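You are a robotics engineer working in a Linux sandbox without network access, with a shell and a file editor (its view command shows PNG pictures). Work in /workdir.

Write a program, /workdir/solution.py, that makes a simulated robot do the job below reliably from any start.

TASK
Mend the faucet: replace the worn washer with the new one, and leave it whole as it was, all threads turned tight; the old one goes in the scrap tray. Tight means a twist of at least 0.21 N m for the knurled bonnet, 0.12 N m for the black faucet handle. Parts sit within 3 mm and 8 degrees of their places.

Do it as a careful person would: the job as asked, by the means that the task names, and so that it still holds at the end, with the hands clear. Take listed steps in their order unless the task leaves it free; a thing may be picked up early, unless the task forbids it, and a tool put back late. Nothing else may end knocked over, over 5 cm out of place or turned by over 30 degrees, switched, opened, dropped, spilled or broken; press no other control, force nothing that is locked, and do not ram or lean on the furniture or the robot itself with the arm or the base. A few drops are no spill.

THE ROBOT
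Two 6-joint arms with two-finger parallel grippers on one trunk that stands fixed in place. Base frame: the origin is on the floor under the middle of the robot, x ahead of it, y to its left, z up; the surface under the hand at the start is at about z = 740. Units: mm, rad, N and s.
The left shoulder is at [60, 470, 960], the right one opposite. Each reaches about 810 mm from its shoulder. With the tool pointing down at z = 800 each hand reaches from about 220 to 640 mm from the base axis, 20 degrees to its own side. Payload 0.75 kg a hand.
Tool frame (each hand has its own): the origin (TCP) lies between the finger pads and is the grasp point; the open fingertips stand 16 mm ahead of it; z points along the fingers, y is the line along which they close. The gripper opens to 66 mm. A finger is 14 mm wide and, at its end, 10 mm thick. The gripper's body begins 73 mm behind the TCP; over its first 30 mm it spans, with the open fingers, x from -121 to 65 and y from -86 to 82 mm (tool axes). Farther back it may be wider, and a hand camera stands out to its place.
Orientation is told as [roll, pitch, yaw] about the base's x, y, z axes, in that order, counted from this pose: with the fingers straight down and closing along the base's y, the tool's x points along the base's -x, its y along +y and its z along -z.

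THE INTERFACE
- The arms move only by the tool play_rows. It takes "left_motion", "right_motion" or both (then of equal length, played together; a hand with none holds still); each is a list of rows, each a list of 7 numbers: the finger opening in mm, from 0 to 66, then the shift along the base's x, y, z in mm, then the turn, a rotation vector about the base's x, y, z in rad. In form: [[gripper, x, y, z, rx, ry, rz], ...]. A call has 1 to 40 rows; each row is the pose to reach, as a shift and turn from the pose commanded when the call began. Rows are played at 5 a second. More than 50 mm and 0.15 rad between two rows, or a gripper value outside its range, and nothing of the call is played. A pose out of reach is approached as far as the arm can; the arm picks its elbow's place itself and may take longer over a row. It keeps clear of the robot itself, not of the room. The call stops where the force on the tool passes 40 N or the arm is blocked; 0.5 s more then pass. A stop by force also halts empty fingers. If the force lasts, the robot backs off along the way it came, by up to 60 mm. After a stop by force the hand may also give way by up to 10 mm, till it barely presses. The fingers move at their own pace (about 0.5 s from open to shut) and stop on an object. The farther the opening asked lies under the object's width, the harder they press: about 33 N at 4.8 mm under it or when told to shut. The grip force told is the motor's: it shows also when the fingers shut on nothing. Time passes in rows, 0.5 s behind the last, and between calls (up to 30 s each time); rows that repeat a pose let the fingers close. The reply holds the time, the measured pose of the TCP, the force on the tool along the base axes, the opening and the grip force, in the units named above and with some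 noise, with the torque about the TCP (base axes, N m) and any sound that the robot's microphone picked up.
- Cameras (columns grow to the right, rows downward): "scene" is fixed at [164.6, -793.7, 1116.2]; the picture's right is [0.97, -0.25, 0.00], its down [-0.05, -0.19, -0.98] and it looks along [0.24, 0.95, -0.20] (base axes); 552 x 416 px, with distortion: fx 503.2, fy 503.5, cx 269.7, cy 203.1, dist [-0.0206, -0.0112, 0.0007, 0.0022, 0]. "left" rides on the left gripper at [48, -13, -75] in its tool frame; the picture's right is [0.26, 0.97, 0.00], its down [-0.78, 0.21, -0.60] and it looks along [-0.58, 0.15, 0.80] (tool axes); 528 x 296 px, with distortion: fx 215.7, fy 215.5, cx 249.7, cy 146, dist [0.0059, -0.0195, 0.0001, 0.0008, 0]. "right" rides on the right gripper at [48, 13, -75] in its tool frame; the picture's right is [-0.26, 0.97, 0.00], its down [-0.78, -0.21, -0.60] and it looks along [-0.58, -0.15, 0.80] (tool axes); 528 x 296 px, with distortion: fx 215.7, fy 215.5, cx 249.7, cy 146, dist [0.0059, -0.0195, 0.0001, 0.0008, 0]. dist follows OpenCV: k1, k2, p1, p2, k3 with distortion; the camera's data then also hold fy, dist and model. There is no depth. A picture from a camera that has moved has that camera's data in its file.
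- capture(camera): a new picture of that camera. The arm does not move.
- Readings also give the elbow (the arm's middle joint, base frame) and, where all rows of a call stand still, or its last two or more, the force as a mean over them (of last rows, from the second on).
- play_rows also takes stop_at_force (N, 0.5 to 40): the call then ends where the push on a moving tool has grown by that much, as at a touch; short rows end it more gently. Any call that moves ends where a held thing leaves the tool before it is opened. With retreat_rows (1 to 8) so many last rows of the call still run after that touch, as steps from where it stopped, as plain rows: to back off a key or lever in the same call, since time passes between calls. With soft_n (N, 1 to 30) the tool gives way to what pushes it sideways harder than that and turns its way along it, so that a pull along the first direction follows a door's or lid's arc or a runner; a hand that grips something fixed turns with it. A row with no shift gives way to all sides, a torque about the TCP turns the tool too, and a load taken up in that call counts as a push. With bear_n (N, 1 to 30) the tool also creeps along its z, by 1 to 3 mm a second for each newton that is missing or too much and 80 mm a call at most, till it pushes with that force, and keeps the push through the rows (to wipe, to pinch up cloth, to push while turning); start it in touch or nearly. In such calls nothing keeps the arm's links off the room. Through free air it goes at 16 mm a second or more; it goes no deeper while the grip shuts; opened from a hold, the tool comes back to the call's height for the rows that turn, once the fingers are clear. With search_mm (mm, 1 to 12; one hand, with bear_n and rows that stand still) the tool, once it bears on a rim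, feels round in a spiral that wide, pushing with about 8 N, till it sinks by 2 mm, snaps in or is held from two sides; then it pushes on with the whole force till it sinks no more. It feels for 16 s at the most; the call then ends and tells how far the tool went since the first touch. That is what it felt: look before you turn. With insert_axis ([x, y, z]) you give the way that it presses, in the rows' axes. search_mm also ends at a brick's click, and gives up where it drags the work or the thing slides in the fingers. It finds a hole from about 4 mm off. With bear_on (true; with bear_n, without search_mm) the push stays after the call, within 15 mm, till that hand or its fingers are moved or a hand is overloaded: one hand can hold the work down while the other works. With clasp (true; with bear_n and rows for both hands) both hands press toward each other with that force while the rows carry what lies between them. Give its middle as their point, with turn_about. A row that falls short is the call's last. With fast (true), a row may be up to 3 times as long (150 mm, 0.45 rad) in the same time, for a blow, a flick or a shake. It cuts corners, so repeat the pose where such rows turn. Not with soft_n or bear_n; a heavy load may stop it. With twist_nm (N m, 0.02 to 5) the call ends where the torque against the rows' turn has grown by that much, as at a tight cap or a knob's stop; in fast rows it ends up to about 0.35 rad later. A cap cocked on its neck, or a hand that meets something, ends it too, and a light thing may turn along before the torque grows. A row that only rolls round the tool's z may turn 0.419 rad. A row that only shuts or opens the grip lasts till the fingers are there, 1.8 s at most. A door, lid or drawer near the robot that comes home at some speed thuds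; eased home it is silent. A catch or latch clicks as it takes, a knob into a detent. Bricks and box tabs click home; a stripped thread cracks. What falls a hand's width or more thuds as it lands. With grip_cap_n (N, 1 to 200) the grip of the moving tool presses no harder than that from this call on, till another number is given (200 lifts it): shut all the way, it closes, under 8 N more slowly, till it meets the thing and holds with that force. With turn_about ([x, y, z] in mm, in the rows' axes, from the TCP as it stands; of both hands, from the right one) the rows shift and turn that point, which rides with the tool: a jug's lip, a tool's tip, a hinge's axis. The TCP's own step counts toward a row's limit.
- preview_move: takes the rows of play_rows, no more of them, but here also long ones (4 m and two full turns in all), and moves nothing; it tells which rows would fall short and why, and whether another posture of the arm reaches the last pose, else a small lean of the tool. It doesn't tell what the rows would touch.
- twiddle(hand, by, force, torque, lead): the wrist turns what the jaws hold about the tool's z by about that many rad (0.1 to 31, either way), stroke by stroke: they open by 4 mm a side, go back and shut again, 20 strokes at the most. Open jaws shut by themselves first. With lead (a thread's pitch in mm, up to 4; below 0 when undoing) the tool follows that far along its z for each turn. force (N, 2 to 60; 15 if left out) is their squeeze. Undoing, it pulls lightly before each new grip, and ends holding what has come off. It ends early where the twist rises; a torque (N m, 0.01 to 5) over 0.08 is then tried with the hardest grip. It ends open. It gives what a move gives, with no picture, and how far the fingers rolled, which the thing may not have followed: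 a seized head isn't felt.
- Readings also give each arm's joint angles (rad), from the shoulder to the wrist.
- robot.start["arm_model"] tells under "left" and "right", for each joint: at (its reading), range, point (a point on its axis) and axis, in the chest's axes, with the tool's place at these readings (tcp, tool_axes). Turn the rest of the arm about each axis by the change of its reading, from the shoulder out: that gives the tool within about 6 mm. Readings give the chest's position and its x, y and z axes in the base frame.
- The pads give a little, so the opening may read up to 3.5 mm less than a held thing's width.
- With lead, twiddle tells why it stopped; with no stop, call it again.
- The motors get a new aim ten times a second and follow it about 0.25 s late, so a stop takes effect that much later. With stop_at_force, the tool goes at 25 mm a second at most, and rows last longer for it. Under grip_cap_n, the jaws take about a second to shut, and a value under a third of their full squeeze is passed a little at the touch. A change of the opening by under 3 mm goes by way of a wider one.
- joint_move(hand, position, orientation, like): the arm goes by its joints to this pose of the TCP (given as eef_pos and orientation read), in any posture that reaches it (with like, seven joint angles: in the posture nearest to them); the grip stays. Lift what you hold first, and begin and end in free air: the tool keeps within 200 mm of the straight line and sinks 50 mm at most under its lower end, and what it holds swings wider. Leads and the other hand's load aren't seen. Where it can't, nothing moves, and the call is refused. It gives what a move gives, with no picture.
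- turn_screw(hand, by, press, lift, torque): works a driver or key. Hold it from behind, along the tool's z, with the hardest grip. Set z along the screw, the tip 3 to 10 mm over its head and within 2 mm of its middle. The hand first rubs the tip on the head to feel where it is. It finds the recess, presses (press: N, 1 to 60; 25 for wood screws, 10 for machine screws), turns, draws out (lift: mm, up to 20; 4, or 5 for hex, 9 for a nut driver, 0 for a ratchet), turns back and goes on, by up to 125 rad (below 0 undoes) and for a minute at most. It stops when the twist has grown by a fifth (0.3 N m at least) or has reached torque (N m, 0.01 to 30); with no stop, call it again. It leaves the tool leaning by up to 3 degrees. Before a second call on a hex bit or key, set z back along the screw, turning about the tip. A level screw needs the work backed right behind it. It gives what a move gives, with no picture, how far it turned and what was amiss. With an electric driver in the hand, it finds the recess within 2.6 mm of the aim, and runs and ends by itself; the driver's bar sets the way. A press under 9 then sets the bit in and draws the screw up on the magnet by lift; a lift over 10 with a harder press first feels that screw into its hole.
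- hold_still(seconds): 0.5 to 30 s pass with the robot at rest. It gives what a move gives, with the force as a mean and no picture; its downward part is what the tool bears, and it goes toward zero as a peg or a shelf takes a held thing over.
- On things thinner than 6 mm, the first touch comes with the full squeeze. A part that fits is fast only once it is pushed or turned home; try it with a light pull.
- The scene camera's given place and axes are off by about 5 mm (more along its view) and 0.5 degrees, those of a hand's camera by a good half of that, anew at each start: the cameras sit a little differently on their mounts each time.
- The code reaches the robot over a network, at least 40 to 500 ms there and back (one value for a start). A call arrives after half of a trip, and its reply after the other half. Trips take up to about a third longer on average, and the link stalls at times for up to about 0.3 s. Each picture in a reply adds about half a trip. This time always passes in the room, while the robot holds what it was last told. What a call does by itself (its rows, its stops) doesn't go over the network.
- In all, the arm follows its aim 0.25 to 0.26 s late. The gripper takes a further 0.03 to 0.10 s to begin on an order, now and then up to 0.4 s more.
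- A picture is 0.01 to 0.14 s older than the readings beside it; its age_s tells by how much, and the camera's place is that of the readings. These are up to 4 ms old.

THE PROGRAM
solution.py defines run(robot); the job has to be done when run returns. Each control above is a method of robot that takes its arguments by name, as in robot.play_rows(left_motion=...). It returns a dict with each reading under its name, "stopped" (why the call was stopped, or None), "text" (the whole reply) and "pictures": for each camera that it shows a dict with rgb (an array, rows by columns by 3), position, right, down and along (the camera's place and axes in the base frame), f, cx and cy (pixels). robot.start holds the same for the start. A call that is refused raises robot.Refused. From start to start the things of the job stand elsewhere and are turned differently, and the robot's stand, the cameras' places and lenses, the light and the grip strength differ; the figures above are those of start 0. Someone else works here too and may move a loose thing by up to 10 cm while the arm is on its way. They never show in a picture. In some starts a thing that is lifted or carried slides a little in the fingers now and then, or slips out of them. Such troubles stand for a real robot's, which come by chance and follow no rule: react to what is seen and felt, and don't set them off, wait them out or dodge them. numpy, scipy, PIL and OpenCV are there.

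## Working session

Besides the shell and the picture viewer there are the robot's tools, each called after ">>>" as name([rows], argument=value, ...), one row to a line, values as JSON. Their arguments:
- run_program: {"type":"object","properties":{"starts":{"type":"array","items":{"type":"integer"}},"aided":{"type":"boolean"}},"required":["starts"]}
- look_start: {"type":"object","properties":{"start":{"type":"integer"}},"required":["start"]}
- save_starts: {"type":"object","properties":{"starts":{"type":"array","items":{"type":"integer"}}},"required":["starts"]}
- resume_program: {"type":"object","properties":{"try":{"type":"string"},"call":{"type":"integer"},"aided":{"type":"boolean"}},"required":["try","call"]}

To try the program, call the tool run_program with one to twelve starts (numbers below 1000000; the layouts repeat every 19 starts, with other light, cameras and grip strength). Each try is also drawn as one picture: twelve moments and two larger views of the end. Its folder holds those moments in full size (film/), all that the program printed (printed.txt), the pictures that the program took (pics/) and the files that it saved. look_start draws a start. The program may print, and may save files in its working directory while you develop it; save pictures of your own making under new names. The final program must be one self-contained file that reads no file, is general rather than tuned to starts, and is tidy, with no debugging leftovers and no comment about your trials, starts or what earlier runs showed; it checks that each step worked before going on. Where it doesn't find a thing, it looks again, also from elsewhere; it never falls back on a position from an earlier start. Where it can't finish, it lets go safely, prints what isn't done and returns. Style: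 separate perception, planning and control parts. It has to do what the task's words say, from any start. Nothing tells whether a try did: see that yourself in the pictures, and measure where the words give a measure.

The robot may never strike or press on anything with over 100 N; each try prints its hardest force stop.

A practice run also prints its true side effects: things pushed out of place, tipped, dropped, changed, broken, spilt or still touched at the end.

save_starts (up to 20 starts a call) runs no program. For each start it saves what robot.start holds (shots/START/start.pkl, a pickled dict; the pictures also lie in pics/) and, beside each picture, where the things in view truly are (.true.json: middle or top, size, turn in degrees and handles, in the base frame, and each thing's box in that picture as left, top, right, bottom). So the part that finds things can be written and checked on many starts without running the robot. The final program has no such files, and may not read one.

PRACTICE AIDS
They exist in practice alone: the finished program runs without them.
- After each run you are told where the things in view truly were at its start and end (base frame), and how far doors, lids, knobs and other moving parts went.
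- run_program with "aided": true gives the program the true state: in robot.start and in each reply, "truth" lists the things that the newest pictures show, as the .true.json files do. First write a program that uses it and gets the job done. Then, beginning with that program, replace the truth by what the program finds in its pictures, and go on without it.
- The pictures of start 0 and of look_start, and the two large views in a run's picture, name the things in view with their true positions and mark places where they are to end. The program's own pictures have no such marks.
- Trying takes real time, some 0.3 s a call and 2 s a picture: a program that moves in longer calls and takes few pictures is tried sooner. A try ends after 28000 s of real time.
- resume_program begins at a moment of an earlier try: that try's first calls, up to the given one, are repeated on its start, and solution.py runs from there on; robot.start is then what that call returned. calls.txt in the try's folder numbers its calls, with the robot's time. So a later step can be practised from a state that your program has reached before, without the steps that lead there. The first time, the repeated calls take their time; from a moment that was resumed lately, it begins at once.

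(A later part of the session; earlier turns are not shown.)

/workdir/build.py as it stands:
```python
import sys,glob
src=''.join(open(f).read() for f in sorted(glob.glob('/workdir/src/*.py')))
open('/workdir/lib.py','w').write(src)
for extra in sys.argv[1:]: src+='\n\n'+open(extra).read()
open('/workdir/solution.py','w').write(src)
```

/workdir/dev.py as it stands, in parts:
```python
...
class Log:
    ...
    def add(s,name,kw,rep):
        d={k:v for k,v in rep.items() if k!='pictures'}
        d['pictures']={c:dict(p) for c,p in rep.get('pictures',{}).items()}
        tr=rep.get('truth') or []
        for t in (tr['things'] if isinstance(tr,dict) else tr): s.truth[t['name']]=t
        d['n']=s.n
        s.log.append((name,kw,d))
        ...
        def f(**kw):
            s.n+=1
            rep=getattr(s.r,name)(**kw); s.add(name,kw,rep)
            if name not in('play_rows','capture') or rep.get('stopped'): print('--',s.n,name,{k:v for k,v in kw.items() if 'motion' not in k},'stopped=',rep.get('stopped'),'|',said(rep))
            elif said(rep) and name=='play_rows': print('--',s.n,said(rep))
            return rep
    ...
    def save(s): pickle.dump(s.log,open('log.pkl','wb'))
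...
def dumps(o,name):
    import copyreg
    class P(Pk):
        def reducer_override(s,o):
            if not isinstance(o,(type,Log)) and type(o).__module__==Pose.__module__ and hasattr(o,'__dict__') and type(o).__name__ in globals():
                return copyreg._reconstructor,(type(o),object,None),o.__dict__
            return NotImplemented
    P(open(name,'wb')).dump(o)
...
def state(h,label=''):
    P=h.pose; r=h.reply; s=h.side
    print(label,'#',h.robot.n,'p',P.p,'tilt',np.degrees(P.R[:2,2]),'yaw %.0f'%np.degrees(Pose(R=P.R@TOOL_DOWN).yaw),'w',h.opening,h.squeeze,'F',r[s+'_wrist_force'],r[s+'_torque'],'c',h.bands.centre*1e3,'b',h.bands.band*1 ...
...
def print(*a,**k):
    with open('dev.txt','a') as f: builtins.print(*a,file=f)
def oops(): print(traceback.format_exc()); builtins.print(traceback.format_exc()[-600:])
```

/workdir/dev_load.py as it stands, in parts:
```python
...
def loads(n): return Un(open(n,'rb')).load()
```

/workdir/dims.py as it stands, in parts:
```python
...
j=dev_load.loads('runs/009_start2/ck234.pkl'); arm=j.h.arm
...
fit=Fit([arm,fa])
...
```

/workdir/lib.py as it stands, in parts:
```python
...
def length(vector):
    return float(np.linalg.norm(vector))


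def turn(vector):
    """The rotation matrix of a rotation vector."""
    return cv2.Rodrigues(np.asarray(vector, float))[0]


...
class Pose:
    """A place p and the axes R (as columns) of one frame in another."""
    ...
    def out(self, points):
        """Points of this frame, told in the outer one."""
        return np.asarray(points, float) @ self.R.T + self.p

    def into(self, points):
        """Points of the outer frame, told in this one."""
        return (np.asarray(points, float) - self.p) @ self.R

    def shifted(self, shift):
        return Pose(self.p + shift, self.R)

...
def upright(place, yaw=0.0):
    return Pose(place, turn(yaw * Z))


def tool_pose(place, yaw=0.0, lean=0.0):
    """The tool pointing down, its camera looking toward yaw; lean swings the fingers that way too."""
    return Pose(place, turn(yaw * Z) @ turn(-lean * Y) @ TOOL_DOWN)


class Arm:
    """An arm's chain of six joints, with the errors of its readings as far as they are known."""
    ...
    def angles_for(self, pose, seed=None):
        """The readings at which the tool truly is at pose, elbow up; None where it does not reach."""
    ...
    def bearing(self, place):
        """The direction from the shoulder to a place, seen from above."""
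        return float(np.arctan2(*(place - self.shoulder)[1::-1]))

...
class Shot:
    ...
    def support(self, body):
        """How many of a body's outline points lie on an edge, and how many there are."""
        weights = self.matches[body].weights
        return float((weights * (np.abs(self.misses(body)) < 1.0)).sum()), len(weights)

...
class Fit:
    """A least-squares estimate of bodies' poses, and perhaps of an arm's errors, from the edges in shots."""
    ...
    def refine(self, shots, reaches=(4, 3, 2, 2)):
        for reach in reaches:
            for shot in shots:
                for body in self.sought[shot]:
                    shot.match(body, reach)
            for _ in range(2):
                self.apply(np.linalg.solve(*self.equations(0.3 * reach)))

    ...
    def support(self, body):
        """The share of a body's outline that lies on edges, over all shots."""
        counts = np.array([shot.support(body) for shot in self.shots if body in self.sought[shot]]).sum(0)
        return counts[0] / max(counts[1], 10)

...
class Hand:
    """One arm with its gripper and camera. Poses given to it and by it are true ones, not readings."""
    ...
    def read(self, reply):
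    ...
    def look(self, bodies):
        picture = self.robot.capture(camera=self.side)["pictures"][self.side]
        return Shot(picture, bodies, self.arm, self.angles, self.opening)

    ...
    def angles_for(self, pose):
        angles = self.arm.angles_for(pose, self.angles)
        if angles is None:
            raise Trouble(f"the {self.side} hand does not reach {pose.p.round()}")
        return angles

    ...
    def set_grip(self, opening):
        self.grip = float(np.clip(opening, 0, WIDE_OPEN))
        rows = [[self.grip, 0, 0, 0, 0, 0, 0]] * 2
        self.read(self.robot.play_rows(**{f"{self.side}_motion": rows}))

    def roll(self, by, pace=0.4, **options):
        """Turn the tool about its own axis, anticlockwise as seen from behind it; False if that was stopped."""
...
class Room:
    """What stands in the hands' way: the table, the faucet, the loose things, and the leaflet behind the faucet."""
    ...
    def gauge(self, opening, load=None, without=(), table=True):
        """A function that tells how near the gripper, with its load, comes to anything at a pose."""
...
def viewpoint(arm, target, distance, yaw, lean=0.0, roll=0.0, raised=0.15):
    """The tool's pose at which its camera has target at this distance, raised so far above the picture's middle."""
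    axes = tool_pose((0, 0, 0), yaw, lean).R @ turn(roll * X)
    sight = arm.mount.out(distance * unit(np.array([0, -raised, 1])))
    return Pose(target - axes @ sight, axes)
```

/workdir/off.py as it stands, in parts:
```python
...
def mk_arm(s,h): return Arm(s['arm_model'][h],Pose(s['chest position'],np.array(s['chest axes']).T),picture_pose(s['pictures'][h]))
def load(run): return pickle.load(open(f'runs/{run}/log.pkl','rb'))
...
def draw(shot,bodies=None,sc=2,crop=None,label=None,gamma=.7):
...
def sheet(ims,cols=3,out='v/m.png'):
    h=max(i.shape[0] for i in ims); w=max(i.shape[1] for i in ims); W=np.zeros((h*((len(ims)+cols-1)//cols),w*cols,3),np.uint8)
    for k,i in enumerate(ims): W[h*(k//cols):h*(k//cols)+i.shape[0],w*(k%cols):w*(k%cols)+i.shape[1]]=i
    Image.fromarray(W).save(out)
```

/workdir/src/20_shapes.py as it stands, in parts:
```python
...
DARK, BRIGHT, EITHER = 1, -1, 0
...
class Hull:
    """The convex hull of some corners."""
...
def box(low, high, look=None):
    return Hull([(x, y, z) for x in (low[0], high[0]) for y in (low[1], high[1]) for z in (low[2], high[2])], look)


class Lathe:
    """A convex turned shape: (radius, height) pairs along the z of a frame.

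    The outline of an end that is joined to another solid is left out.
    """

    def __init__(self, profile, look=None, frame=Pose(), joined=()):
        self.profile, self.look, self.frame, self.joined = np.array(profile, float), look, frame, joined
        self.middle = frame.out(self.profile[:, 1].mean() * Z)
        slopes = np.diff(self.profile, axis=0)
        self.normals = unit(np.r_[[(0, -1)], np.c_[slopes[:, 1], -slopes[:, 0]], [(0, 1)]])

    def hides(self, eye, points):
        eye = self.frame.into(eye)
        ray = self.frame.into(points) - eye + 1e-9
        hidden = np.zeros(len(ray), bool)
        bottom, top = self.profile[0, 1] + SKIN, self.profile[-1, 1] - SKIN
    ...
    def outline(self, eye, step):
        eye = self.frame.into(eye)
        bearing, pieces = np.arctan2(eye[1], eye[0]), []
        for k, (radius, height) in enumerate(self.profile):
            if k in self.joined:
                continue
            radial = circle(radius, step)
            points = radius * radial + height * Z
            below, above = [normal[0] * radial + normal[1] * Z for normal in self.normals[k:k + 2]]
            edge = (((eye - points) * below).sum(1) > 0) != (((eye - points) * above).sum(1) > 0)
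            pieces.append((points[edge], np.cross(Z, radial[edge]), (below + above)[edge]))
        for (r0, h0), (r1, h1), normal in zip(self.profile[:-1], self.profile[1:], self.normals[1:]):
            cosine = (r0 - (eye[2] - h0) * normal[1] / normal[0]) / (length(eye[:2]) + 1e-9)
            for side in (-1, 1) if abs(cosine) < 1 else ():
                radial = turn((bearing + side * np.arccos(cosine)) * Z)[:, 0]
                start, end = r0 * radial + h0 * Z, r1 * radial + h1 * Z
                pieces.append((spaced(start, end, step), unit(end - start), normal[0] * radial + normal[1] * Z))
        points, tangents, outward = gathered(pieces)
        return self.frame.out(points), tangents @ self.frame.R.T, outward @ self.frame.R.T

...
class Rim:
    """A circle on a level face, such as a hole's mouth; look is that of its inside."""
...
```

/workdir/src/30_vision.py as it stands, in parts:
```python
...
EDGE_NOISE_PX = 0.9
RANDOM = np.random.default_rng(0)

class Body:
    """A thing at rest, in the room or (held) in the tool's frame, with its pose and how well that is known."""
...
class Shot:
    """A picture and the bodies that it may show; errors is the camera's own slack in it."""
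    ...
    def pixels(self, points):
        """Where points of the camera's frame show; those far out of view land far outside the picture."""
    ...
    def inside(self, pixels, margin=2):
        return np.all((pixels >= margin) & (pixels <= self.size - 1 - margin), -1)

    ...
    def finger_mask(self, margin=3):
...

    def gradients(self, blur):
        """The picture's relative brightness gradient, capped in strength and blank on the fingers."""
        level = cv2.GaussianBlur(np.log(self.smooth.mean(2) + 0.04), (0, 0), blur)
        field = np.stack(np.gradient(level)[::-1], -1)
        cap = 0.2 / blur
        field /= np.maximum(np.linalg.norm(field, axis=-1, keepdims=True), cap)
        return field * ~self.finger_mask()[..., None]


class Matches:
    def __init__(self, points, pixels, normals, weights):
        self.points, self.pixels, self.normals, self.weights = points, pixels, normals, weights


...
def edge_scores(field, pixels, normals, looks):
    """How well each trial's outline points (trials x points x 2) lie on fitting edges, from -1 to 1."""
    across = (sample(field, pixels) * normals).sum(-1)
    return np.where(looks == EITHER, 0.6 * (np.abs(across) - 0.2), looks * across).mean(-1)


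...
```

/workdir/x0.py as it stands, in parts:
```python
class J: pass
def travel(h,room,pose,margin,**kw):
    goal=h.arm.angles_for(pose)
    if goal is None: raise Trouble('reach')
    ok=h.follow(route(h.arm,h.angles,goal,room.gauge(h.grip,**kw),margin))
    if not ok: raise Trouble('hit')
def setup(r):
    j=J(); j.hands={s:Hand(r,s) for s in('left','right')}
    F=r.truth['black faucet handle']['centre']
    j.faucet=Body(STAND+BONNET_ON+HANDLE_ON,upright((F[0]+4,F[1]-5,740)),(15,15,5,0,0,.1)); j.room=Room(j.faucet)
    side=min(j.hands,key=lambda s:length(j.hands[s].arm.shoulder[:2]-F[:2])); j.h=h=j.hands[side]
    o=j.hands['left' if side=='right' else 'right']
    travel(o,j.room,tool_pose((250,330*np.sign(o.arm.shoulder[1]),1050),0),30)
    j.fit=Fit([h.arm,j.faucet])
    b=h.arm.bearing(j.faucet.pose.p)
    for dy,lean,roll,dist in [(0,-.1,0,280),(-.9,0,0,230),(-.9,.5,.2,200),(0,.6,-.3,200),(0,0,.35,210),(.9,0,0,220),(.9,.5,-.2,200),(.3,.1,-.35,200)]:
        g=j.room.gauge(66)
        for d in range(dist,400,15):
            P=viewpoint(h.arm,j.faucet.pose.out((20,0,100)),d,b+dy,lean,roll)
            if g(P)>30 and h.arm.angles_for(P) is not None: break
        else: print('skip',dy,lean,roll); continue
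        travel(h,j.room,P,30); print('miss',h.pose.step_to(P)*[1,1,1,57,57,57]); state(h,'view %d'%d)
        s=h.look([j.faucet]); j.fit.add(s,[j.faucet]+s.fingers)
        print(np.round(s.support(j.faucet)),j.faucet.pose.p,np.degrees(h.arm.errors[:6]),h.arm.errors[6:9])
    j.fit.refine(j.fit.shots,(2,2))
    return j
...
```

View /workdir/v/m.png

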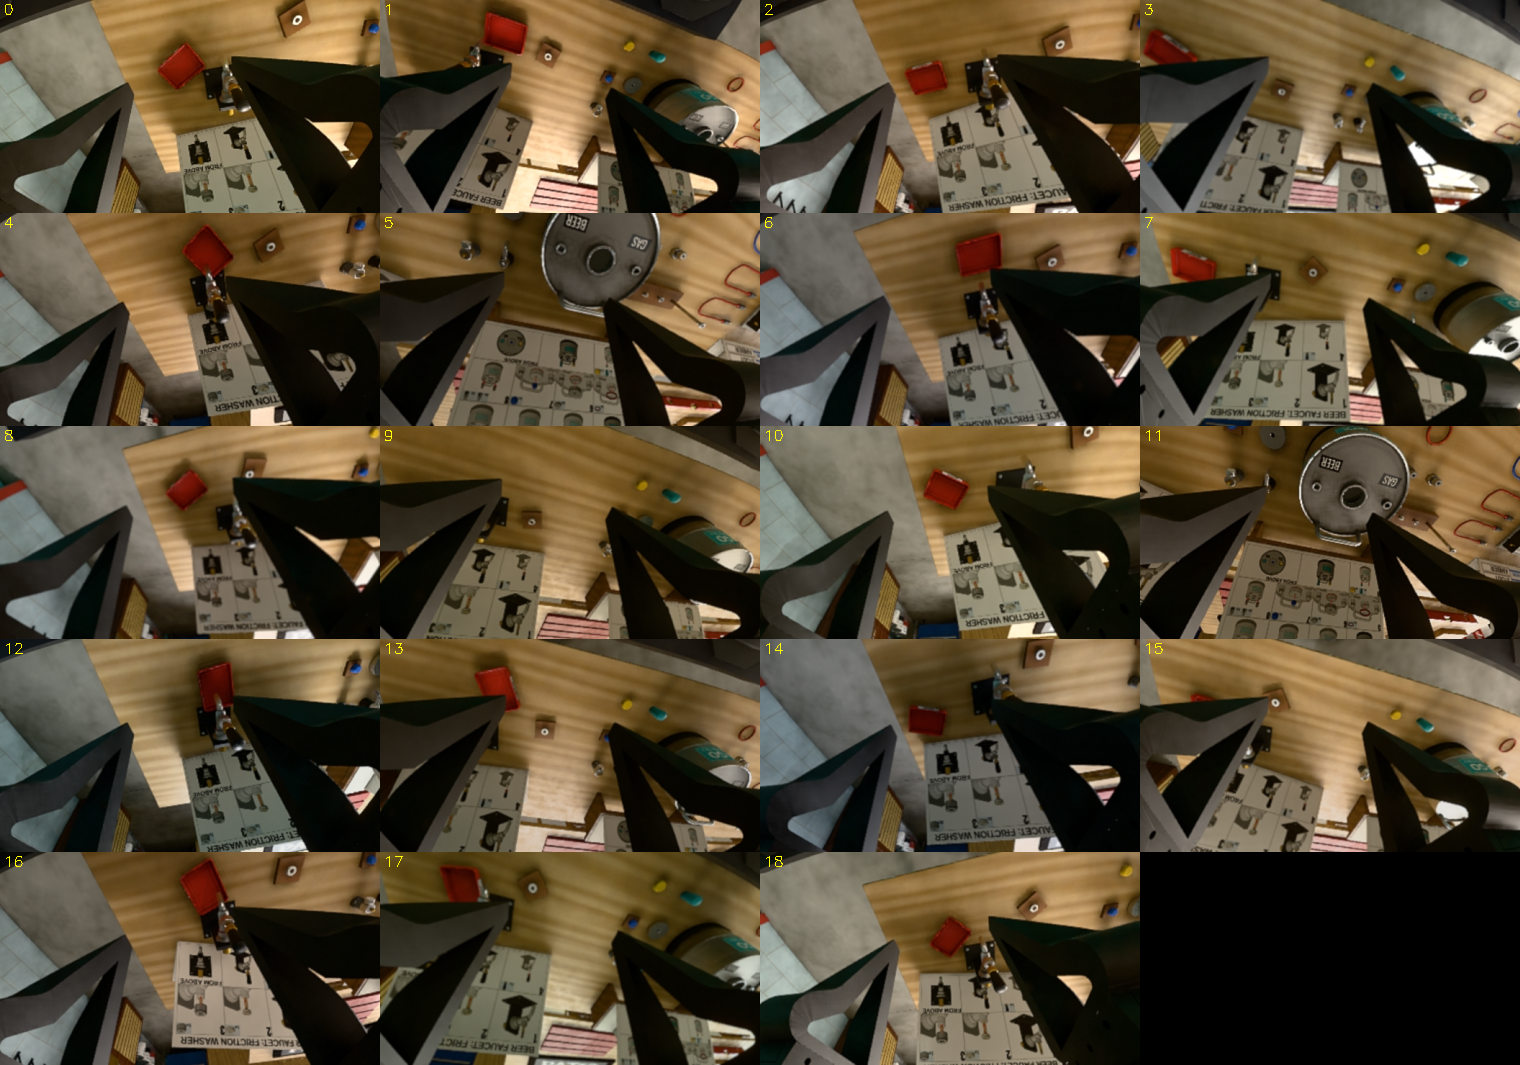

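```bash
cd /workdir
cp src/25_parts.py old_parts.py
python - <<'EOF'
p='/workdir/src/20_shapes.py'; s=open(p).read()
s=s.replace('''    The outline of an end that is joined to another solid is left out.
    """

    def __init__(self, profile, look=None, frame=Pose(), joined=()):
        self.profile, self.look, self.frame, self.joined = np.array(profile, float), look, frame, joined
''','''    The outline of an end that is joined to another solid is left out. With creases, the
    rings show also where they lie in front of the shape.
    """

    def __init__(self, profile, look=None, frame=Pose(), joined=(), creases=False):
        self.profile, self.look, self.frame = np.array(profile, float), look, frame
        self.joined, self.creases = joined, creases
''')
s=s.replace('''            edge = (((eye - points) * below).sum(1) > 0) != (((eye - points) * above).sum(1) > 0)
''','''            facing = [((eye - points) * normals).sum(1) > 0 for normals in (below, above)]
            edge = facing[0] | facing[1] if self.creases else facing[0] ^ facing[1]
''')
open(p,'w').write(s)
EOF
cat > src/25_parts.py <<'EOF'
# The faucet's frame has its origin on the table under the stem, and x from the spout to the
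# back. A loose part's frame has its origin in the middle of its foot.

LEVEL_AXIS = Pose((0, 0, 85), turn(np.pi / 2 * Y))
STEM_TOP = 156.0
STAND = [
    box((0, -50, 0), (100, 50, 4), DARK),  # the plate
    box((59, -30, 3), (70, 30, 119), DARK),  # the upright
    *[Rim(3.7, (x, y, 5), BRIGHT) for x in (10, 90) for y in (-40, 40)],  # screws
    Lathe([(12, -15), (12, 35.6)], EITHER, LEVEL_AXIS, joined=(0, 1)),  # the body
    Lathe([(16, 35.6), (16, 47.6)], EITHER, LEVEL_AXIS, joined=(1,)),  # the collar
    Lathe([(15, 47.6), (24, 57), (24, 59)], EITHER, LEVEL_AXIS, joined=(0,)),  # the flange
    Lathe([(10.8, 70), (10.8, 106.5)], EITHER, LEVEL_AXIS, joined=(0,)),  # the shank
    Hull([(x, y, z) for y in (-7, 7) for x, z in [(-47, 40), (-33, 36), (-36, 78), (-15, 90), (-15, 72)]]),  # the spout
    Lathe([(10.5, 85), (10.5, 112)]),  # the neck
    Lathe([(4.1, 112), (4.1, STEM_TOP)], EITHER, joined=(0,)),  # the stem
]
LEAFLET_NEAREST, LEAFLET_HEIGHT = 135.0, 280.0


def handle_solids(z=0.0):
    return [Lathe([(11.5, z), (11.5, z + 18.7)], EITHER), Lathe([(10, z + 18.7), (13.9, z + 65), (9.5, z + 73.5)], DARK)]


def ring_solids(radius, height, top_hole, foot_hole, z=0.0):
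    return [Lathe([(radius, z), (radius, z + height)], EITHER, creases=True),
            Rim(top_hole, (0, 0, z + height), EITHER), Rim(foot_hole, (0, 0, z), EITHER, facing=-1)]


def bonnet_solids(z=0.0):
    return ring_solids(14.7, 19.5, 6.0, 11.5, z)


def washer_solids(z=0.0):
    return ring_solids(9.9, 8.0, 5.7, 5.7, z)


WHOLE_FAUCET = STAND + bonnet_solids(104) + handle_solids(140)
TABLE_Z = 740.0


def finger_solids(side, g=dict(tx0=-1.2, tx1=8.0, tz=13.0, ix0=-6.5, ix1=18.5, ox1=17.5, oy=10.0)):
    tip = [(g['tx0'], 0, g['tz']), (g['tx1'], 0, g['tz'])]
    waist = [(g['ix0'], 0, -20), (g['ix1'], 0, -20), (g['ox1'], g['oy'], -20), (-3, 8, -20)]
    root = [(-13, 0, -55), (30, 0, -50), (26, 18, -48), (-8, 18, -55)]
    drum = [(x, y, z) for y in (0, 50) for x, z in [(30, -50), (35, -55), (38, -63), (-15, -72), (30, -72), (-13, -55)]]
    flip = [1, side, 1]
    return [Hull(np.array(tip + waist) * flip, DARK), Hull(np.array(waist + root) * flip), Hull(np.array(drum) * flip)]


FINGERS = {side: finger_solids(side) for side in (-1, 1)}


EOF
python - <<'EOF'
p='/workdir/src/30_vision.py'; s=open(p).read()
a=s.index("    def gradients(self, blur):"); b=s.index("class Matches")
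s=s[:a]+'''    def gradients(self, blur, tint=BRIGHTNESS):
        """The gradient of a mix of the colours' logarithms, capped in strength and blank on the fingers."""
        level = cv2.GaussianBlur(np.log(self.smooth + 0.04) @ np.float32(tint), (0, 0), blur)
        field = np.stack(np.gradient(level)[::-1], -1)
        field /= np.maximum(np.linalg.norm(field, axis=-1, keepdims=True), 0.2 / blur)
        return field * ~self.finger_mask()[..., None]


'''+s[b:]
s=s.replace("RANDOM = np","BRIGHTNESS = (1 / 3, 1 / 3, 1 / 3)\nRANDOM = np")
open(p,'w').write(s)
EOF
cat > src/40_finding.py <<'EOF'
# =====================================================================================
# Perception: finding things on the table
# =====================================================================================


def grid(middle, radius, step):
    """Level places in a square round a middle."""
    steps = np.arange(-radius + step / 2, radius, step)
    return np.array([middle + (x, y, 0) for x in steps for y in steps])


def search(shot, solids, middle, radius, attitudes, tint=BRIGHTNESS, blur=1.6, allowed=None):
    """Slide a shape over a level square, in each attitude; (score, pose) of where it fits the shot, the best first."""
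    field, camera, found = shot.gradients(blur, tint), shot.camera, []
    tile = 2 * radius / np.ceil(2 * radius / (0.25 * length(camera.p - middle)))
    for centre in grid(middle, radius, tile):
        if not shot.inside(shot.pixels(camera.into(centre)), -30):
            continue
        shifts = grid(np.zeros(3), tile / 2, 1.2 * blur * length(camera.p - centre) / shot.focus[0])
        shifts = shifts if allowed is None else shifts[allowed(centre + shifts)]
        for attitude in attitudes if len(shifts) else ():
            body = Body(solids, Pose(centre + attitude.p, attitude.R))
            outline = shot.outline(body, among=[])
            points, normals, looks = (part[::len(part) // 120 + 1] for part in outline)
            if len(points) >= 6:
                seen = camera.into(body.pose.out(points)) + (shifts @ camera.R)[:, None]
                scores = edge_scores(field, shot.pixels(seen.astype(np.float32)), normals, looks)
                found.append((float(scores.max()), body.pose.shifted(shifts[scores.argmax()])))
    best = []
    for score, pose in sorted(found, key=lambda trial: -trial[0]):
        if all(length(pose.p - other.p) > 25 for _, other in best):
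            best.append((score, pose))
    return best


EOF
sed -i 's/STAND+BONNET_ON+HANDLE_ON/WHOLE_FAUCET/' x0.py
python build.py; cat > t4.py <<'EOF'
from off import *
for s in range(19):
    d=pickle.load(open(f'shots/{s}/start.pkl','rb')); T={}
    for c in ('scene','left','right'):
        for t in json.load(open(f'shots/{s}/pics/000_{c}.true.json'))['things']: T[t['name']]=t
    F=np.array([*T['black faucet handle']['centre'][:2],740]); out=[]
    t=time.time()
    for c in ('scene','right'):
        if c=='scene': sh=Shot(d['pictures'][c],[])
        else:
            arm=mk_arm(d,c); sh=Shot(d['pictures'][c],[],arm,np.array(d[c+'_joint angles'])[Arm.JOINTS],66)
        b=search(sh,WHOLE_FAUCET,np.array([430,0,740.]),300,[upright((0,0,0),y) for y in (-.3,0,.3)])
        out.append(' '.join('%.2f %s %.1f'%(sc,np.round(p.p-F)[:2],p.yaw) for sc,p in b[:2]))
    print(s,' || '.join(out),round(time.time()-t,1))
EOF
OMP_NUM_THREADS=1 python t4.py
```

```text
0 0.49 [ 2. -8.] 0.0 0.25 [-16. -60.] -0.3 || 0.29 [29. -4.] 0.0 0.23 [ 209. -100.] -0.3 3.0
1 0.53 [-8. 17.] 0.0 0.20 [98. 97.] -0.3 || 0.23 [-11.   0.] 0.0 0.23 [ 122. -145.] 0.0 2.4
2 0.47 [  7. -16.] 0.0 0.36 [  2. -41.] 0.3 || 0.36 [-5. 16.] 0.0 0.24 [ 128. -121.] 0.0 2.1
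3 0.47 [ 3. -7.] 0.0 0.23 [ 69. 417.] -0.3 || 0.52 [8. 4.] 0.0 0.24 [119. -61.] 0.3 1.9
4 0.59 [-4. -8.] 0.0 0.18 [82. 12.] 0.0 || 0.51 [-11. -14.] 0.0 0.33 [ 75. -40.] 0.3 2.8
5 0.51 [-1. -8.] 0.0 0.25 [40. 12.] -0.3 || 0.23 [ 7. 22.] 0.0 0.21 [ 106. -105.] 0.0 2.3
6 0.52 [-8.  7.] 0.0 0.25 [ 51. -47.] 0.3 || 0.43 [-3.  7.] 0.0 0.24 [30.  7.] 0.3 3.0
7 0.52 [12. 30.] 0.0 0.26 [ 90. 306.] 0.0 || 0.26 [-13.   7.] 0.0 0.20 [149. -66.] 0.0 2.0
8 0.53 [-6. -2.] 0.0 0.24 [17. 28.] 0.0 || 0.25 [3. 6.] 0.0 0.22 [148. -76.] -0.3 2.2
9 0.57 [11. -9.] 0.0 0.23 [ 42. -41.] 0.3 || 0.21 [ 228. -129.] 0.0 0.20 [ 201. -145.] 0.3 3.1
10 0.54 [-13.  -4.] 0.0 0.43 [-24. -27.] 0.3 || 0.24 [ 128. -174.] 0.0 0.19 [ 225. -170.] 0.0 2.2
11 0.59 [-3. -3.] 0.0 0.19 [ 95. 218.] 0.0 || 0.19 [ 89. -54.] 0.3 0.15 [ -81. -184.] 0.3 2.2
12 0.49 [-6. 14.] 0.0 0.22 [264. 221.] 0.3 || 0.33 [ -1. -39.] 0.0 0.27 [ 29. -26.] -0.3 2.9
13 0.58 [3. 2.] 0.0 0.28 [ -8. -42.] 0.3 || 0.25 [ 173. -183.] 0.0 0.21 [ 156. -157.] -0.3 2.5
14 0.52 [-20.  -8.] 0.0 0.20 [-130.  400.] 0.0 || 0.34 [-2. -5.] 0.0 0.18 [  89. -134.] -0.3 2.2
15 0.49 [-7. -3.] 0.0 0.21 [ 47. 405.] -0.3 || 0.28 [-7.  0.] 0.0 0.27 [107. -41.] -0.3 2.1
16 0.56 [  2. -29.] 0.0 0.40 [ -1. -55.] 0.3 || 0.35 [-15. -17.] 0.0 0.23 [ 67. -77.] -0.3 2.7
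17 0.53 [5. 6.] 0.0 0.18 [-100.   85.] 0.0 || 0.33 [  4. -22.] 0.0 0.23 [ 22. -40.] 0.3 2.9
18 0.44 [4. 4.] 0.0 0.22 [177. 392.] 0.3 || 0.37 [ 21. -20.] -0.3 0.25 [ 40. -48.] 0.3 2.3
```

```bash
cd /workdir; cat > x1.py <<'EOF'
def run(robot):
    r=Log(robot); j=J()
    try:
        j.hands={s:Hand(r,s) for s in('left','right')}
        sc,P=search(Shot(r.start['pictures']['scene'],[]),WHOLE_FAUCET,np.array([430,0,740.]),300,[upright((0,0,0),y) for y in (-.3,0,.3)])[0]
        j.faucet=Body(WHOLE_FAUCET,P,(20,20,5,0,0,.1)); j.room=Room(j.faucet); F=P.p
        side=min(j.hands,key=lambda s:length(j.hands[s].arm.shoulder[:2]-F[:2])); j.h=h=j.hands[side]
        j.o=o=j.hands['left' if side=='right' else 'right']
        park=lambda o:travel(o,j.room,tool_pose((250,380*np.sign(o.arm.shoulder[1]),1080),0),30)
        park(o)
        j.fit=Fit([h.arm,j.faucet])
        b=h.arm.bearing(j.faucet.pose.p)
        for k,(dy,lean,roll,dist) in enumerate([(0,-.2,0,330),(0,0,0,220),(-.9,.6,.2,170),(-1.6,0,0,200),(-2.5,-.2,0,200),(-2.0,-.3,.4,200),(0,.8,-.3,170),(0,0,.4,200),(.9,.3,0,180),(1.6,0,0,200),(2.5,-.2,0,200),(2,-.3,-.4,200),(.3,.1,-.4,200),(0,.1,0,160),(0,.1,0,160),(0,.1,0,160),(0,.1,0,160)]):
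            g=j.room.gauge(66); m=30 if k<4 else 15
            for d in range(dist,400,15):
                P=viewpoint(h.arm,j.faucet.pose.out((20,0,100)),d,b+dy,lean,roll)
                if g(P)>m and h.arm.angles_for(P) is not None: break
            else: print('skip',dy,lean,roll); continue
            travel(h,j.room,P,m); state(h,'view %d'%d)
            if k>=14: h.set_grip((48,32,19)[k-14])
            s=h.look([j.faucet]); j.fit.add(s,[j.faucet])
            print(np.round(s.support(j.faucet)),j.faucet.pose.p,np.degrees(h.arm.errors[:6]),h.arm.errors[6:9])
        h.set_grip(66)
        j.fit.refine(j.fit.shots,(2,2))
        for hand in (h,o):
            for aim,d in (((-20,-110,0),400),((-20,130,0),400),('new washer',200),('new washer',120),('scrap tray',220)):
                T=j.faucet.pose.out(aim) if not isinstance(aim,str) else np.array(r.truth[aim]['centre']) if aim in r.truth else None
                if T is None: continue
                g=j.room.gauge(66)
                for lean in (-.2,0,.2,.4):
                    P=viewpoint(hand.arm,T,d,hand.arm.bearing(T),lean,0,.25)
                    if g(P)>30 and hand.arm.angles_for(P) is not None: break
                else: print('skip',hand.side,aim); continue
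                travel(hand,j.room,P,30); hand.look([]); print(hand.side,aim,d,lean,'#',r.n)
            park(hand)
    except Exception: oops()
    r.save(); dumps(j,'ck.pkl')
EOF
python build.py dev.py x0.py x1.py
```

```text
(no output)
```

>>> run_program(starts=[5,14,4,11,1,20,17,8], aided=true)

```text
start 5: the program ran to its end; ended at 156 s after 52 calls; force stops 0; side effects: none; picture: runs/011_start5/film.png
truly, at the start (base frame, mm): new washer middle [330.0, -78.0, 756.0], turned -109.0 degrees; knurled bonnet middle [400.0, -110.0, 854.0], turned -90.0 degrees; black faucet handle middle [400.0, -110.0, 917.0], turned -90.0 degrees; scrap top [433.0, -303.0, 744.0], turned -61.0 degrees; mini keg middle [400.0, 550.0, 843.0], turned -90.0 degrees; black beer tap middle [474.0, 370.0, 772.0], turned -90.0 degrees; keg lid middle [370.0, 370.0, 749.0], turned 90.0 degrees; teal tap handle middle [260.0, 380.0, 767.0], turned 90.0 degrees; leaflet middle [724.0, 550.0, 973.0], turned -90.0 degrees; scrap tray middle [433.0, -303.0, 751.0], turned -61.0 degrees; grey gas regulator middle [485.0, 285.0, 772.0], turned -90.0 degrees; blue relief valve middle [370.0, 280.0, 754.0], turned 90.0 degrees; valve rest middle [370.0, 280.0, 745.0], turned -90.0 degrees; washer block middle [330.0, -78.0, 749.0], turned -109.0 degrees; leaflet riser middle [725.0, 550.0, 790.0], turned -90.0 degrees
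truly, at the end (base frame, mm): new washer middle [330.0, -78.0, 756.0], turned -109.0 degrees; knurled bonnet middle [400.0, -110.0, 854.0], turned -90.0 degrees; black faucet handle middle [400.0, -110.0, 917.0], turned -90.0 degrees; scrap top [433.0, -303.0, 744.0], turned -61.0 degrees; teal tap handle middle [260.0, 380.0, 767.0], turned 90.0 degrees; keg lid middle [370.0, 370.0, 749.0], turned 90.0 degrees; blue relief valve middle [370.0, 280.0, 754.0], turned 90.0 degrees; mini keg middle [400.0, 550.0, 843.0], turned -90.0 degrees; valve rest middle [370.0, 280.0, 745.0], turned -90.0 degrees; scrap tray middle [433.0, -303.0, 751.0], turned -61.0 degrees; black beer tap middle [474.0, 370.0, 772.0], turned -90.0 degrees; grey gas regulator middle [485.0, 285.0, 772.0], turned -90.0 degrees

start 14: the program ran to its end; ended at 150 s after 56 calls; force stops 0; side effects: none; picture: runs/011_start14/film.png
truly, at the start (base frame, mm): new washer middle [368.0, -44.0, 756.0], turned -95.0 degrees; knurled bonnet middle [400.0, -160.0, 854.0], turned -90.0 degrees; black faucet handle middle [400.0, -160.0, 917.0], turned -90.0 degrees; scrap top [482.0, -356.0, 744.0], turned -112.0 degrees; mini keg middle [400.0, 500.0, 843.0], turned -90.0 degrees; leaflet middle [724.0, 500.0, 973.0], turned -90.0 degrees; black beer tap middle [474.0, 320.0, 772.0], turned -90.0 degrees; keg lid middle [370.0, 320.0, 749.0], turned 90.0 degrees; teal tap handle middle [260.0, 330.0, 767.0], turned 90.0 degrees; scrap tray middle [482.0, -356.0, 751.0], turned -112.0 degrees; grey gas regulator middle [485.0, 235.0, 772.0], turned -90.0 degrees; blue relief valve middle [370.0, 230.0, 754.0], turned 90.0 degrees; washer block middle [368.0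, -44.0, 749.0], turned -95.0 degrees; valve rest middle [370.0, 230.0, 745.0], turned -90.0 degrees; leaflet riser middle [725.0, 500.0, 790.0], turned -90.0 degrees; yellow pressure knob middle [260.0, 245.0, 747.0], turned 90.0 degrees
truly, at the end (base frame, mm): new washer middle [368.0, -44.0, 756.0], turned -95.0 degrees; knurled bonnet middle [400.0, -160.0, 854.0], turned -90.0 degrees; black faucet handle middle [400.0, -160.0, 917.0], turned -90.0 degrees; scrap top [482.0, -356.0, 744.0], turned -112.0 degrees; keg lid middle [370.0, 320.0, 749.0], turned 90.0 degrees; blue relief valve middle [370.0, 230.0, 754.0], turned 90.0 degrees; valve rest middle [370.0, 230.0, 745.0], turned -90.0 degrees; black beer tap middle [474.0, 320.0, 772.0], turned -90.0 degrees; scrap tray middle [482.0, -356.0, 751.0], turned -112.0 degrees; grey gas regulator middle [485.0, 235.0, 772.0], turned -90.0 degrees

start 4: the program ran to its end; ended at 140 s after 50 calls; force stops 0; side effects: none; picture: runs/011_start4/film.png
truly, at the start (base frame, mm): new washer middle [418.0, 58.0, 756.0], turned -68.0 degrees; knurled bonnet middle [450.0, -110.0, 854.0], turned -90.0 degrees; black faucet handle middle [450.0, -110.0, 917.0], turned -90.0 degrees; scrap top [391.0, -97.0, 747.0], turned -150.0 degrees; scrap tray middle [391.0, -97.0, 754.0], turned -150.0 degrees; washer block middle [418.0, 58.0, 749.0], turned -68.0 degrees; yellow pressure knob middle [310.0, 295.0, 747.0], turned 90.0 degrees; blue relief valve middle [420.0, 280.0, 754.0], turned 90.0 degrees; valve rest middle [420.0, 280.0, 745.0], turned -90.0 degrees
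truly, at the end (base frame, mm): new washer middle [418.0, 58.0, 756.0], turned -68.0 degrees; knurled bonnet middle [450.0, -110.0, 854.0], turned -90.0 degrees; black faucet handle middle [450.0, -110.0, 917.0], turned -90.0 degrees; scrap top [391.0, -97.0, 747.0], turned -150.0 degrees; keg lid middle [420.0, 370.0, 749.0], turned 90.0 degrees; blue relief valve middle [420.0, 280.0, 754.0], turned 90.0 degrees; valve rest middle [420.0, 280.0, 745.0], turned -90.0 degrees; black beer tap middle [524.0, 370.0, 772.0], turned -90.0 degrees; grey gas regulator middle [535.0, 285.0, 772.0], turned -90.0 degrees

start 11: the program ran to its end; ended at 148 s after 54 calls; force stops 0; side effects: none; picture: runs/011_start11/film.png
truly, at the start (base frame, mm): new washer middle [296.0, -13.0, 756.0], turned -89.0 degrees; knurled bonnet middle [450.0, -110.0, 854.0], turned -90.0 degrees; black faucet handle middle [450.0, -110.0, 917.0], turned -90.0 degrees; scrap top [441.0, -271.0, 744.0], turned -61.0 degrees; mini keg middle [450.0, 550.0, 843.0], turned -90.0 degrees; teal tap handle middle [310.0, 380.0, 767.0], turned 90.0 degrees; keg lid middle [420.0, 370.0, 749.0], turned 90.0 degrees; black beer tap middle [524.0, 370.0, 772.0], turned -90.0 degrees; scrap tray middle [441.0, -271.0, 751.0], turned -61.0 degrees; blue relief valve middle [420.0, 280.0, 754.0], turned 90.0 degrees; yellow pressure knob middle [310.0, 295.0, 747.0], turned 90.0 degrees; valve rest middle [420.0, 280.0, 745.0], turned -90.0 degrees; grey gas regulator middle [535.0, 285.0, 772.0], turned -90.0 degrees; leaflet middle [774.0, 550.0, 973.0], turned -90.0 degrees; washer block middle [296.0, -13.0, 749.0], turned -89.0 degrees
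truly, at the end (base frame, mm): new washer middle [296.0, -13.0, 756.0], turned -89.0 degrees; knurled bonnet middle [450.0, -110.0, 854.0], turned -90.0 degrees; black faucet handle middle [450.0, -110.0, 917.0], turned -90.0 degrees; scrap top [441.0, -271.0, 744.0], turned -61.0 degrees; yellow pressure knob middle [310.0, 295.0, 747.0], turned 90.0 degrees; blue relief valve middle [420.0, 280.0, 754.0], turned 90.0 degrees; mini keg middle [450.0, 550.0, 843.0], turned -90.0 degrees; valve rest middle [420.0, 280.0, 745.0], turned -90.0 degrees; scrap tray middle [441.0, -271.0, 751.0], turned -61.0 degrees

start 1: the program ran to its end; ended at 142 s after 48 calls; force stops 0; side effects: none; picture: runs/011_start1/film.png
truly, at the start (base frame, mm): new washer middle [358.0, 221.0, 756.0], turned -102.0 degrees; knurled bonnet middle [400.0, 40.0, 854.0], turned -90.0 degrees; black faucet handle middle [400.0, 40.0, 917.0], turned -90.0 degrees; scrap top [335.0, 91.0, 744.0], turned -91.0 degrees; scrap tray middle [335.0, 91.0, 751.0], turned -91.0 degrees; washer block middle [358.0, 221.0, 749.0], turned -102.0 degrees
truly, at the end (base frame, mm): new washer middle [358.0, 221.0, 756.0], turned -102.0 degrees; knurled bonnet middle [400.0, 40.0, 854.0], turned -90.0 degrees; black faucet handle middle [400.0, 40.0, 917.0], turned -90.0 degrees; scrap top [335.0, 91.0, 744.0], turned -91.0 degrees; washer block middle [358.0, 221.0, 749.0], turned -102.0 degrees

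start 20: the program ran to its end; ended at 155 s after 48 calls; force stops 0; side effects: none; picture: runs/011_start20/film.png
truly, at the start (base frame, mm): new washer middle [358.0, 221.0, 756.0], turned -102.0 degrees; knurled bonnet middle [400.0, 40.0, 854.0], turned -90.0 degrees; black faucet handle middle [400.0, 40.0, 917.0], turned -90.0 degrees; scrap top [335.0, 91.0, 744.0], turned -91.0 degrees; washer block middle [358.0, 221.0, 749.0], turned -102.0 degrees; scrap tray middle [335.0, 91.0, 751.0], turned -91.0 degrees; blue relief valve middle [370.0, 430.0, 754.0], turned 90.0 degrees; valve rest middle [370.0, 430.0, 745.0], turned -90.0 degrees; yellow pressure knob middle [260.0, 445.0, 747.0], turned 90.0 degrees
truly, at the end (base frame, mm): new washer middle [358.0, 221.0, 756.0], turned -102.0 degrees; knurled bonnet middle [400.0, 40.0, 854.0], turned -90.0 degrees; black faucet handle middle [400.0, 40.0, 917.0], turned -90.0 degrees; scrap top [335.0, 91.0, 744.0], turned -91.0 degrees; washer block middle [358.0, 221.0, 749.0], turned -102.0 degrees

start 17: the program ran to its end; ended at 154 s after 48 calls; force stops 0; side effects: none; picture: runs/011_start17/film.png
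truly, at the start (base frame, mm): new washer middle [353.0, 33.0, 756.0], turned -51.0 degrees; knurled bonnet middle [400.0, -60.0, 854.0], turned -90.0 degrees; black faucet handle middle [400.0, -60.0, 917.0], turned -90.0 degrees; scrap top [407.0, -130.0, 748.0], turned -168.0 degrees; washer block middle [353.0, 33.0, 749.0], turned -51.0 degrees; scrap tray middle [407.0, -130.0, 755.0], turned -168.0 degrees; blue relief valve middle [370.0, 330.0, 754.0], turned 90.0 degrees; yellow pressure knob middle [260.0, 345.0, 747.0], turned 90.0 degrees; valve rest middle [370.0, 330.0, 745.0], turned -90.0 degrees
truly, at the end (base frame, mm): new washer middle [353.0, 33.0, 756.0], turned -51.0 degrees; knurled bonnet middle [400.0, -60.0, 854.0], turned -90.0 degrees; black faucet handle middle [400.0, -60.0, 917.0], turned -90.0 degrees; scrap top [407.0, -130.0, 748.0], turned -168.0 degrees; grey gas regulator middle [485.0, 335.0, 772.0], turned -90.0 degrees; scrap tray middle [407.0, -130.0, 755.0], turned -168.0 degrees

start 8: the program ran to its end; ended at 140 s after 45 calls; force stops 0; side effects: none; picture: runs/011_start8/film.png
truly, at the start (base frame, mm): new washer middle [407.0, -54.0, 756.0], turned 122.0 degrees; knurled bonnet middle [500.0, -110.0, 854.0], turned -90.0 degrees; black faucet handle middle [500.0, -110.0, 917.0], turned -90.0 degrees; scrap top [417.0, -244.0, 744.0], turned -60.0 degrees; washer block middle [399.0, -40.0, 749.0], turned -105.0 degrees; scrap tray middle [417.0, -244.0, 751.0], turned -60.0 degrees
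truly, at the end (base frame, mm): new washer middle [407.0, -54.0, 756.0], turned 122.0 degrees; knurled bonnet middle [500.0, -110.0, 854.0], turned -90.0 degrees; black faucet handle middle [500.0, -110.0, 917.0], turned -90.0 degrees; scrap top [417.0, -244.0, 744.0], turned -60.0 degrees; teal tap handle middle [360.0, 380.0, 767.0], turned 90.0 degrees; yellow pressure knob middle [360.0, 295.0, 747.0], turned 90.0 degrees; scrap tray middle [417.0, -244.0, 751.0], turned -60.0 degrees; keg lid middle [470.0, 370.0, 749.0], turned 90.0 degrees; blue relief valve middle [470.0, 280.0, 754.0], turned 90.0 degrees; valve rest middle [470.0, 280.0, 745.0], turned -90.0 degrees; mini keg middle [500.0, 550.0, 843.0], turned -90.0 degrees
```

```bash
cd /workdir; for d in runs/011*; do echo $d $(grep -c skip $d/dev.txt) $(grep '^\[' $d/dev.txt | head -1) ; grep '^\[' $d/dev.txt | tail -1; grep -A8 Trace $d/dev.txt | tail -3; done
```

```text
runs/011_start1 8 [281. 363.] [390.88 31.77 738.98] [-0.34 -0.2 0.07 3.07 1.92 1.1 ] [ 0.42 0.37 -0.37]
[184. 248.] [387.07  33.16 741.08] [-0.35 -0.42  0.69  3.51  1.26  2.17] [ 2.53 -1.93 -3.15]
runs/011_start11 5 [242. 332.] [ 450.19 -114.26 739.91] [ 0.11 -0.07 -0.08 -0.43 -0.39 -0.8 ] [ 0.03 0.08 -0.03]
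[147. 211.] [ 450.48 -110.56  740.67] [ 0.02  0.23 -0.25 -0.2   0.13 -3.01] [-3.7   1.06 -0.64]
runs/011_start14 4 [137. 207.] [ 377.3 -165.07 739.29] [-0.04 -0.02 0.05 1.27 1.5 -0.57] [ 0.06 -0.07 -0.25]
[176. 282.] [ 400.94 -159.17  736.89] [ 0.12  0.47  0.14 -0.23 -0.98 -1.12] [ 2.59  0.22 -2.21]
runs/011_start17 8 [215. 335.] [401.62 -54.45 738.65] [-0.01 -0.4 -0.5 1.62 -0.79 -0.37] [-0.08 -0.04 -0.48]
[160. 289.] [401.13 -55.96 738.07] [-0.03  0.18  0.09  1.54 -1.66 -2.06] [ 0.52 -0.63 -6.07]
runs/011_start20 8 [222. 332.] [393.01 29.54 738.71] [-0.18 -0.14 -0.15 2.92 1.29 1.04] [-0.3 0.12 -0.48]
[164. 234.] [385.8   33.06 740.33] [-0.21 -0.52  0.83  3.48  1.23  2.13] [ 3.4  -2.88 -3.54]
runs/011_start4 7 [195. 320.] [ 459.04 -110.19 739.58] [ 0.04 -0.3 -0.25 0.2 -1.04 0.2 ] [ 0.34 0.07 -0.16]
[148. 216.] [ 456.74 -111.03  739.95] [ 0.04  0.14 -0.15 -0.41 -1.69  1.37] [2.97 3.54 0.55]
runs/011_start5 6 [170. 213.] [ 390.21 -116.98 739.98] [-0.07 0.22 0.33 -0.89 1.99 -0.35] [-0.11 -0.16 -0.03]
[192. 259.] [ 397.06 -114.98  741.47] [-0.04  0.17 -0.26 -1.63  2.24 -1.51] [-5.4  -1.22  3.42]
runs/011_start8 9 [202. 321.] [ 494.13 -107.06 738.49] [-0.04 -0.33 -0.24 0.95 1.12 -0.32] [ 0.08 -0.06 -0.54]
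[168. 256.] [ 494.1  -109.74  743.3 ] [-0.02 -0.3  -0.03  0.36  1.54 -1.54] [-2.65 -1.05 -1.34]
```

```bash
cd /workdir
cat > t5.py <<'EOF'
from off import *; import dev_load
j=dev_load.loads('runs/011_start11/ck.pkl'); ims=[]
for s in j.fit.shots[-4:]:
    print([f.pose.p for f in s.fingers]); ims.append(draw(s,s.fingers,sc=3,crop=(130,60,390,230),gamma=.5))
sheet(ims,2)
EOF
OMP_NUM_THREADS=1 python t5.py
```

```text
[array([  0.  , -32.95,   0.  ]), array([ 0.  , 32.95,  0.  ])]
[array([  0., -24.,   0.]), array([ 0., 24.,  0.])]
[array([  0.  , -16.15,   0.  ]), array([ 0.  , 16.15,  0.  ])]
[array([ 0. , -9.8,  0. ]), array([0. , 9.8, 0. ])]
```

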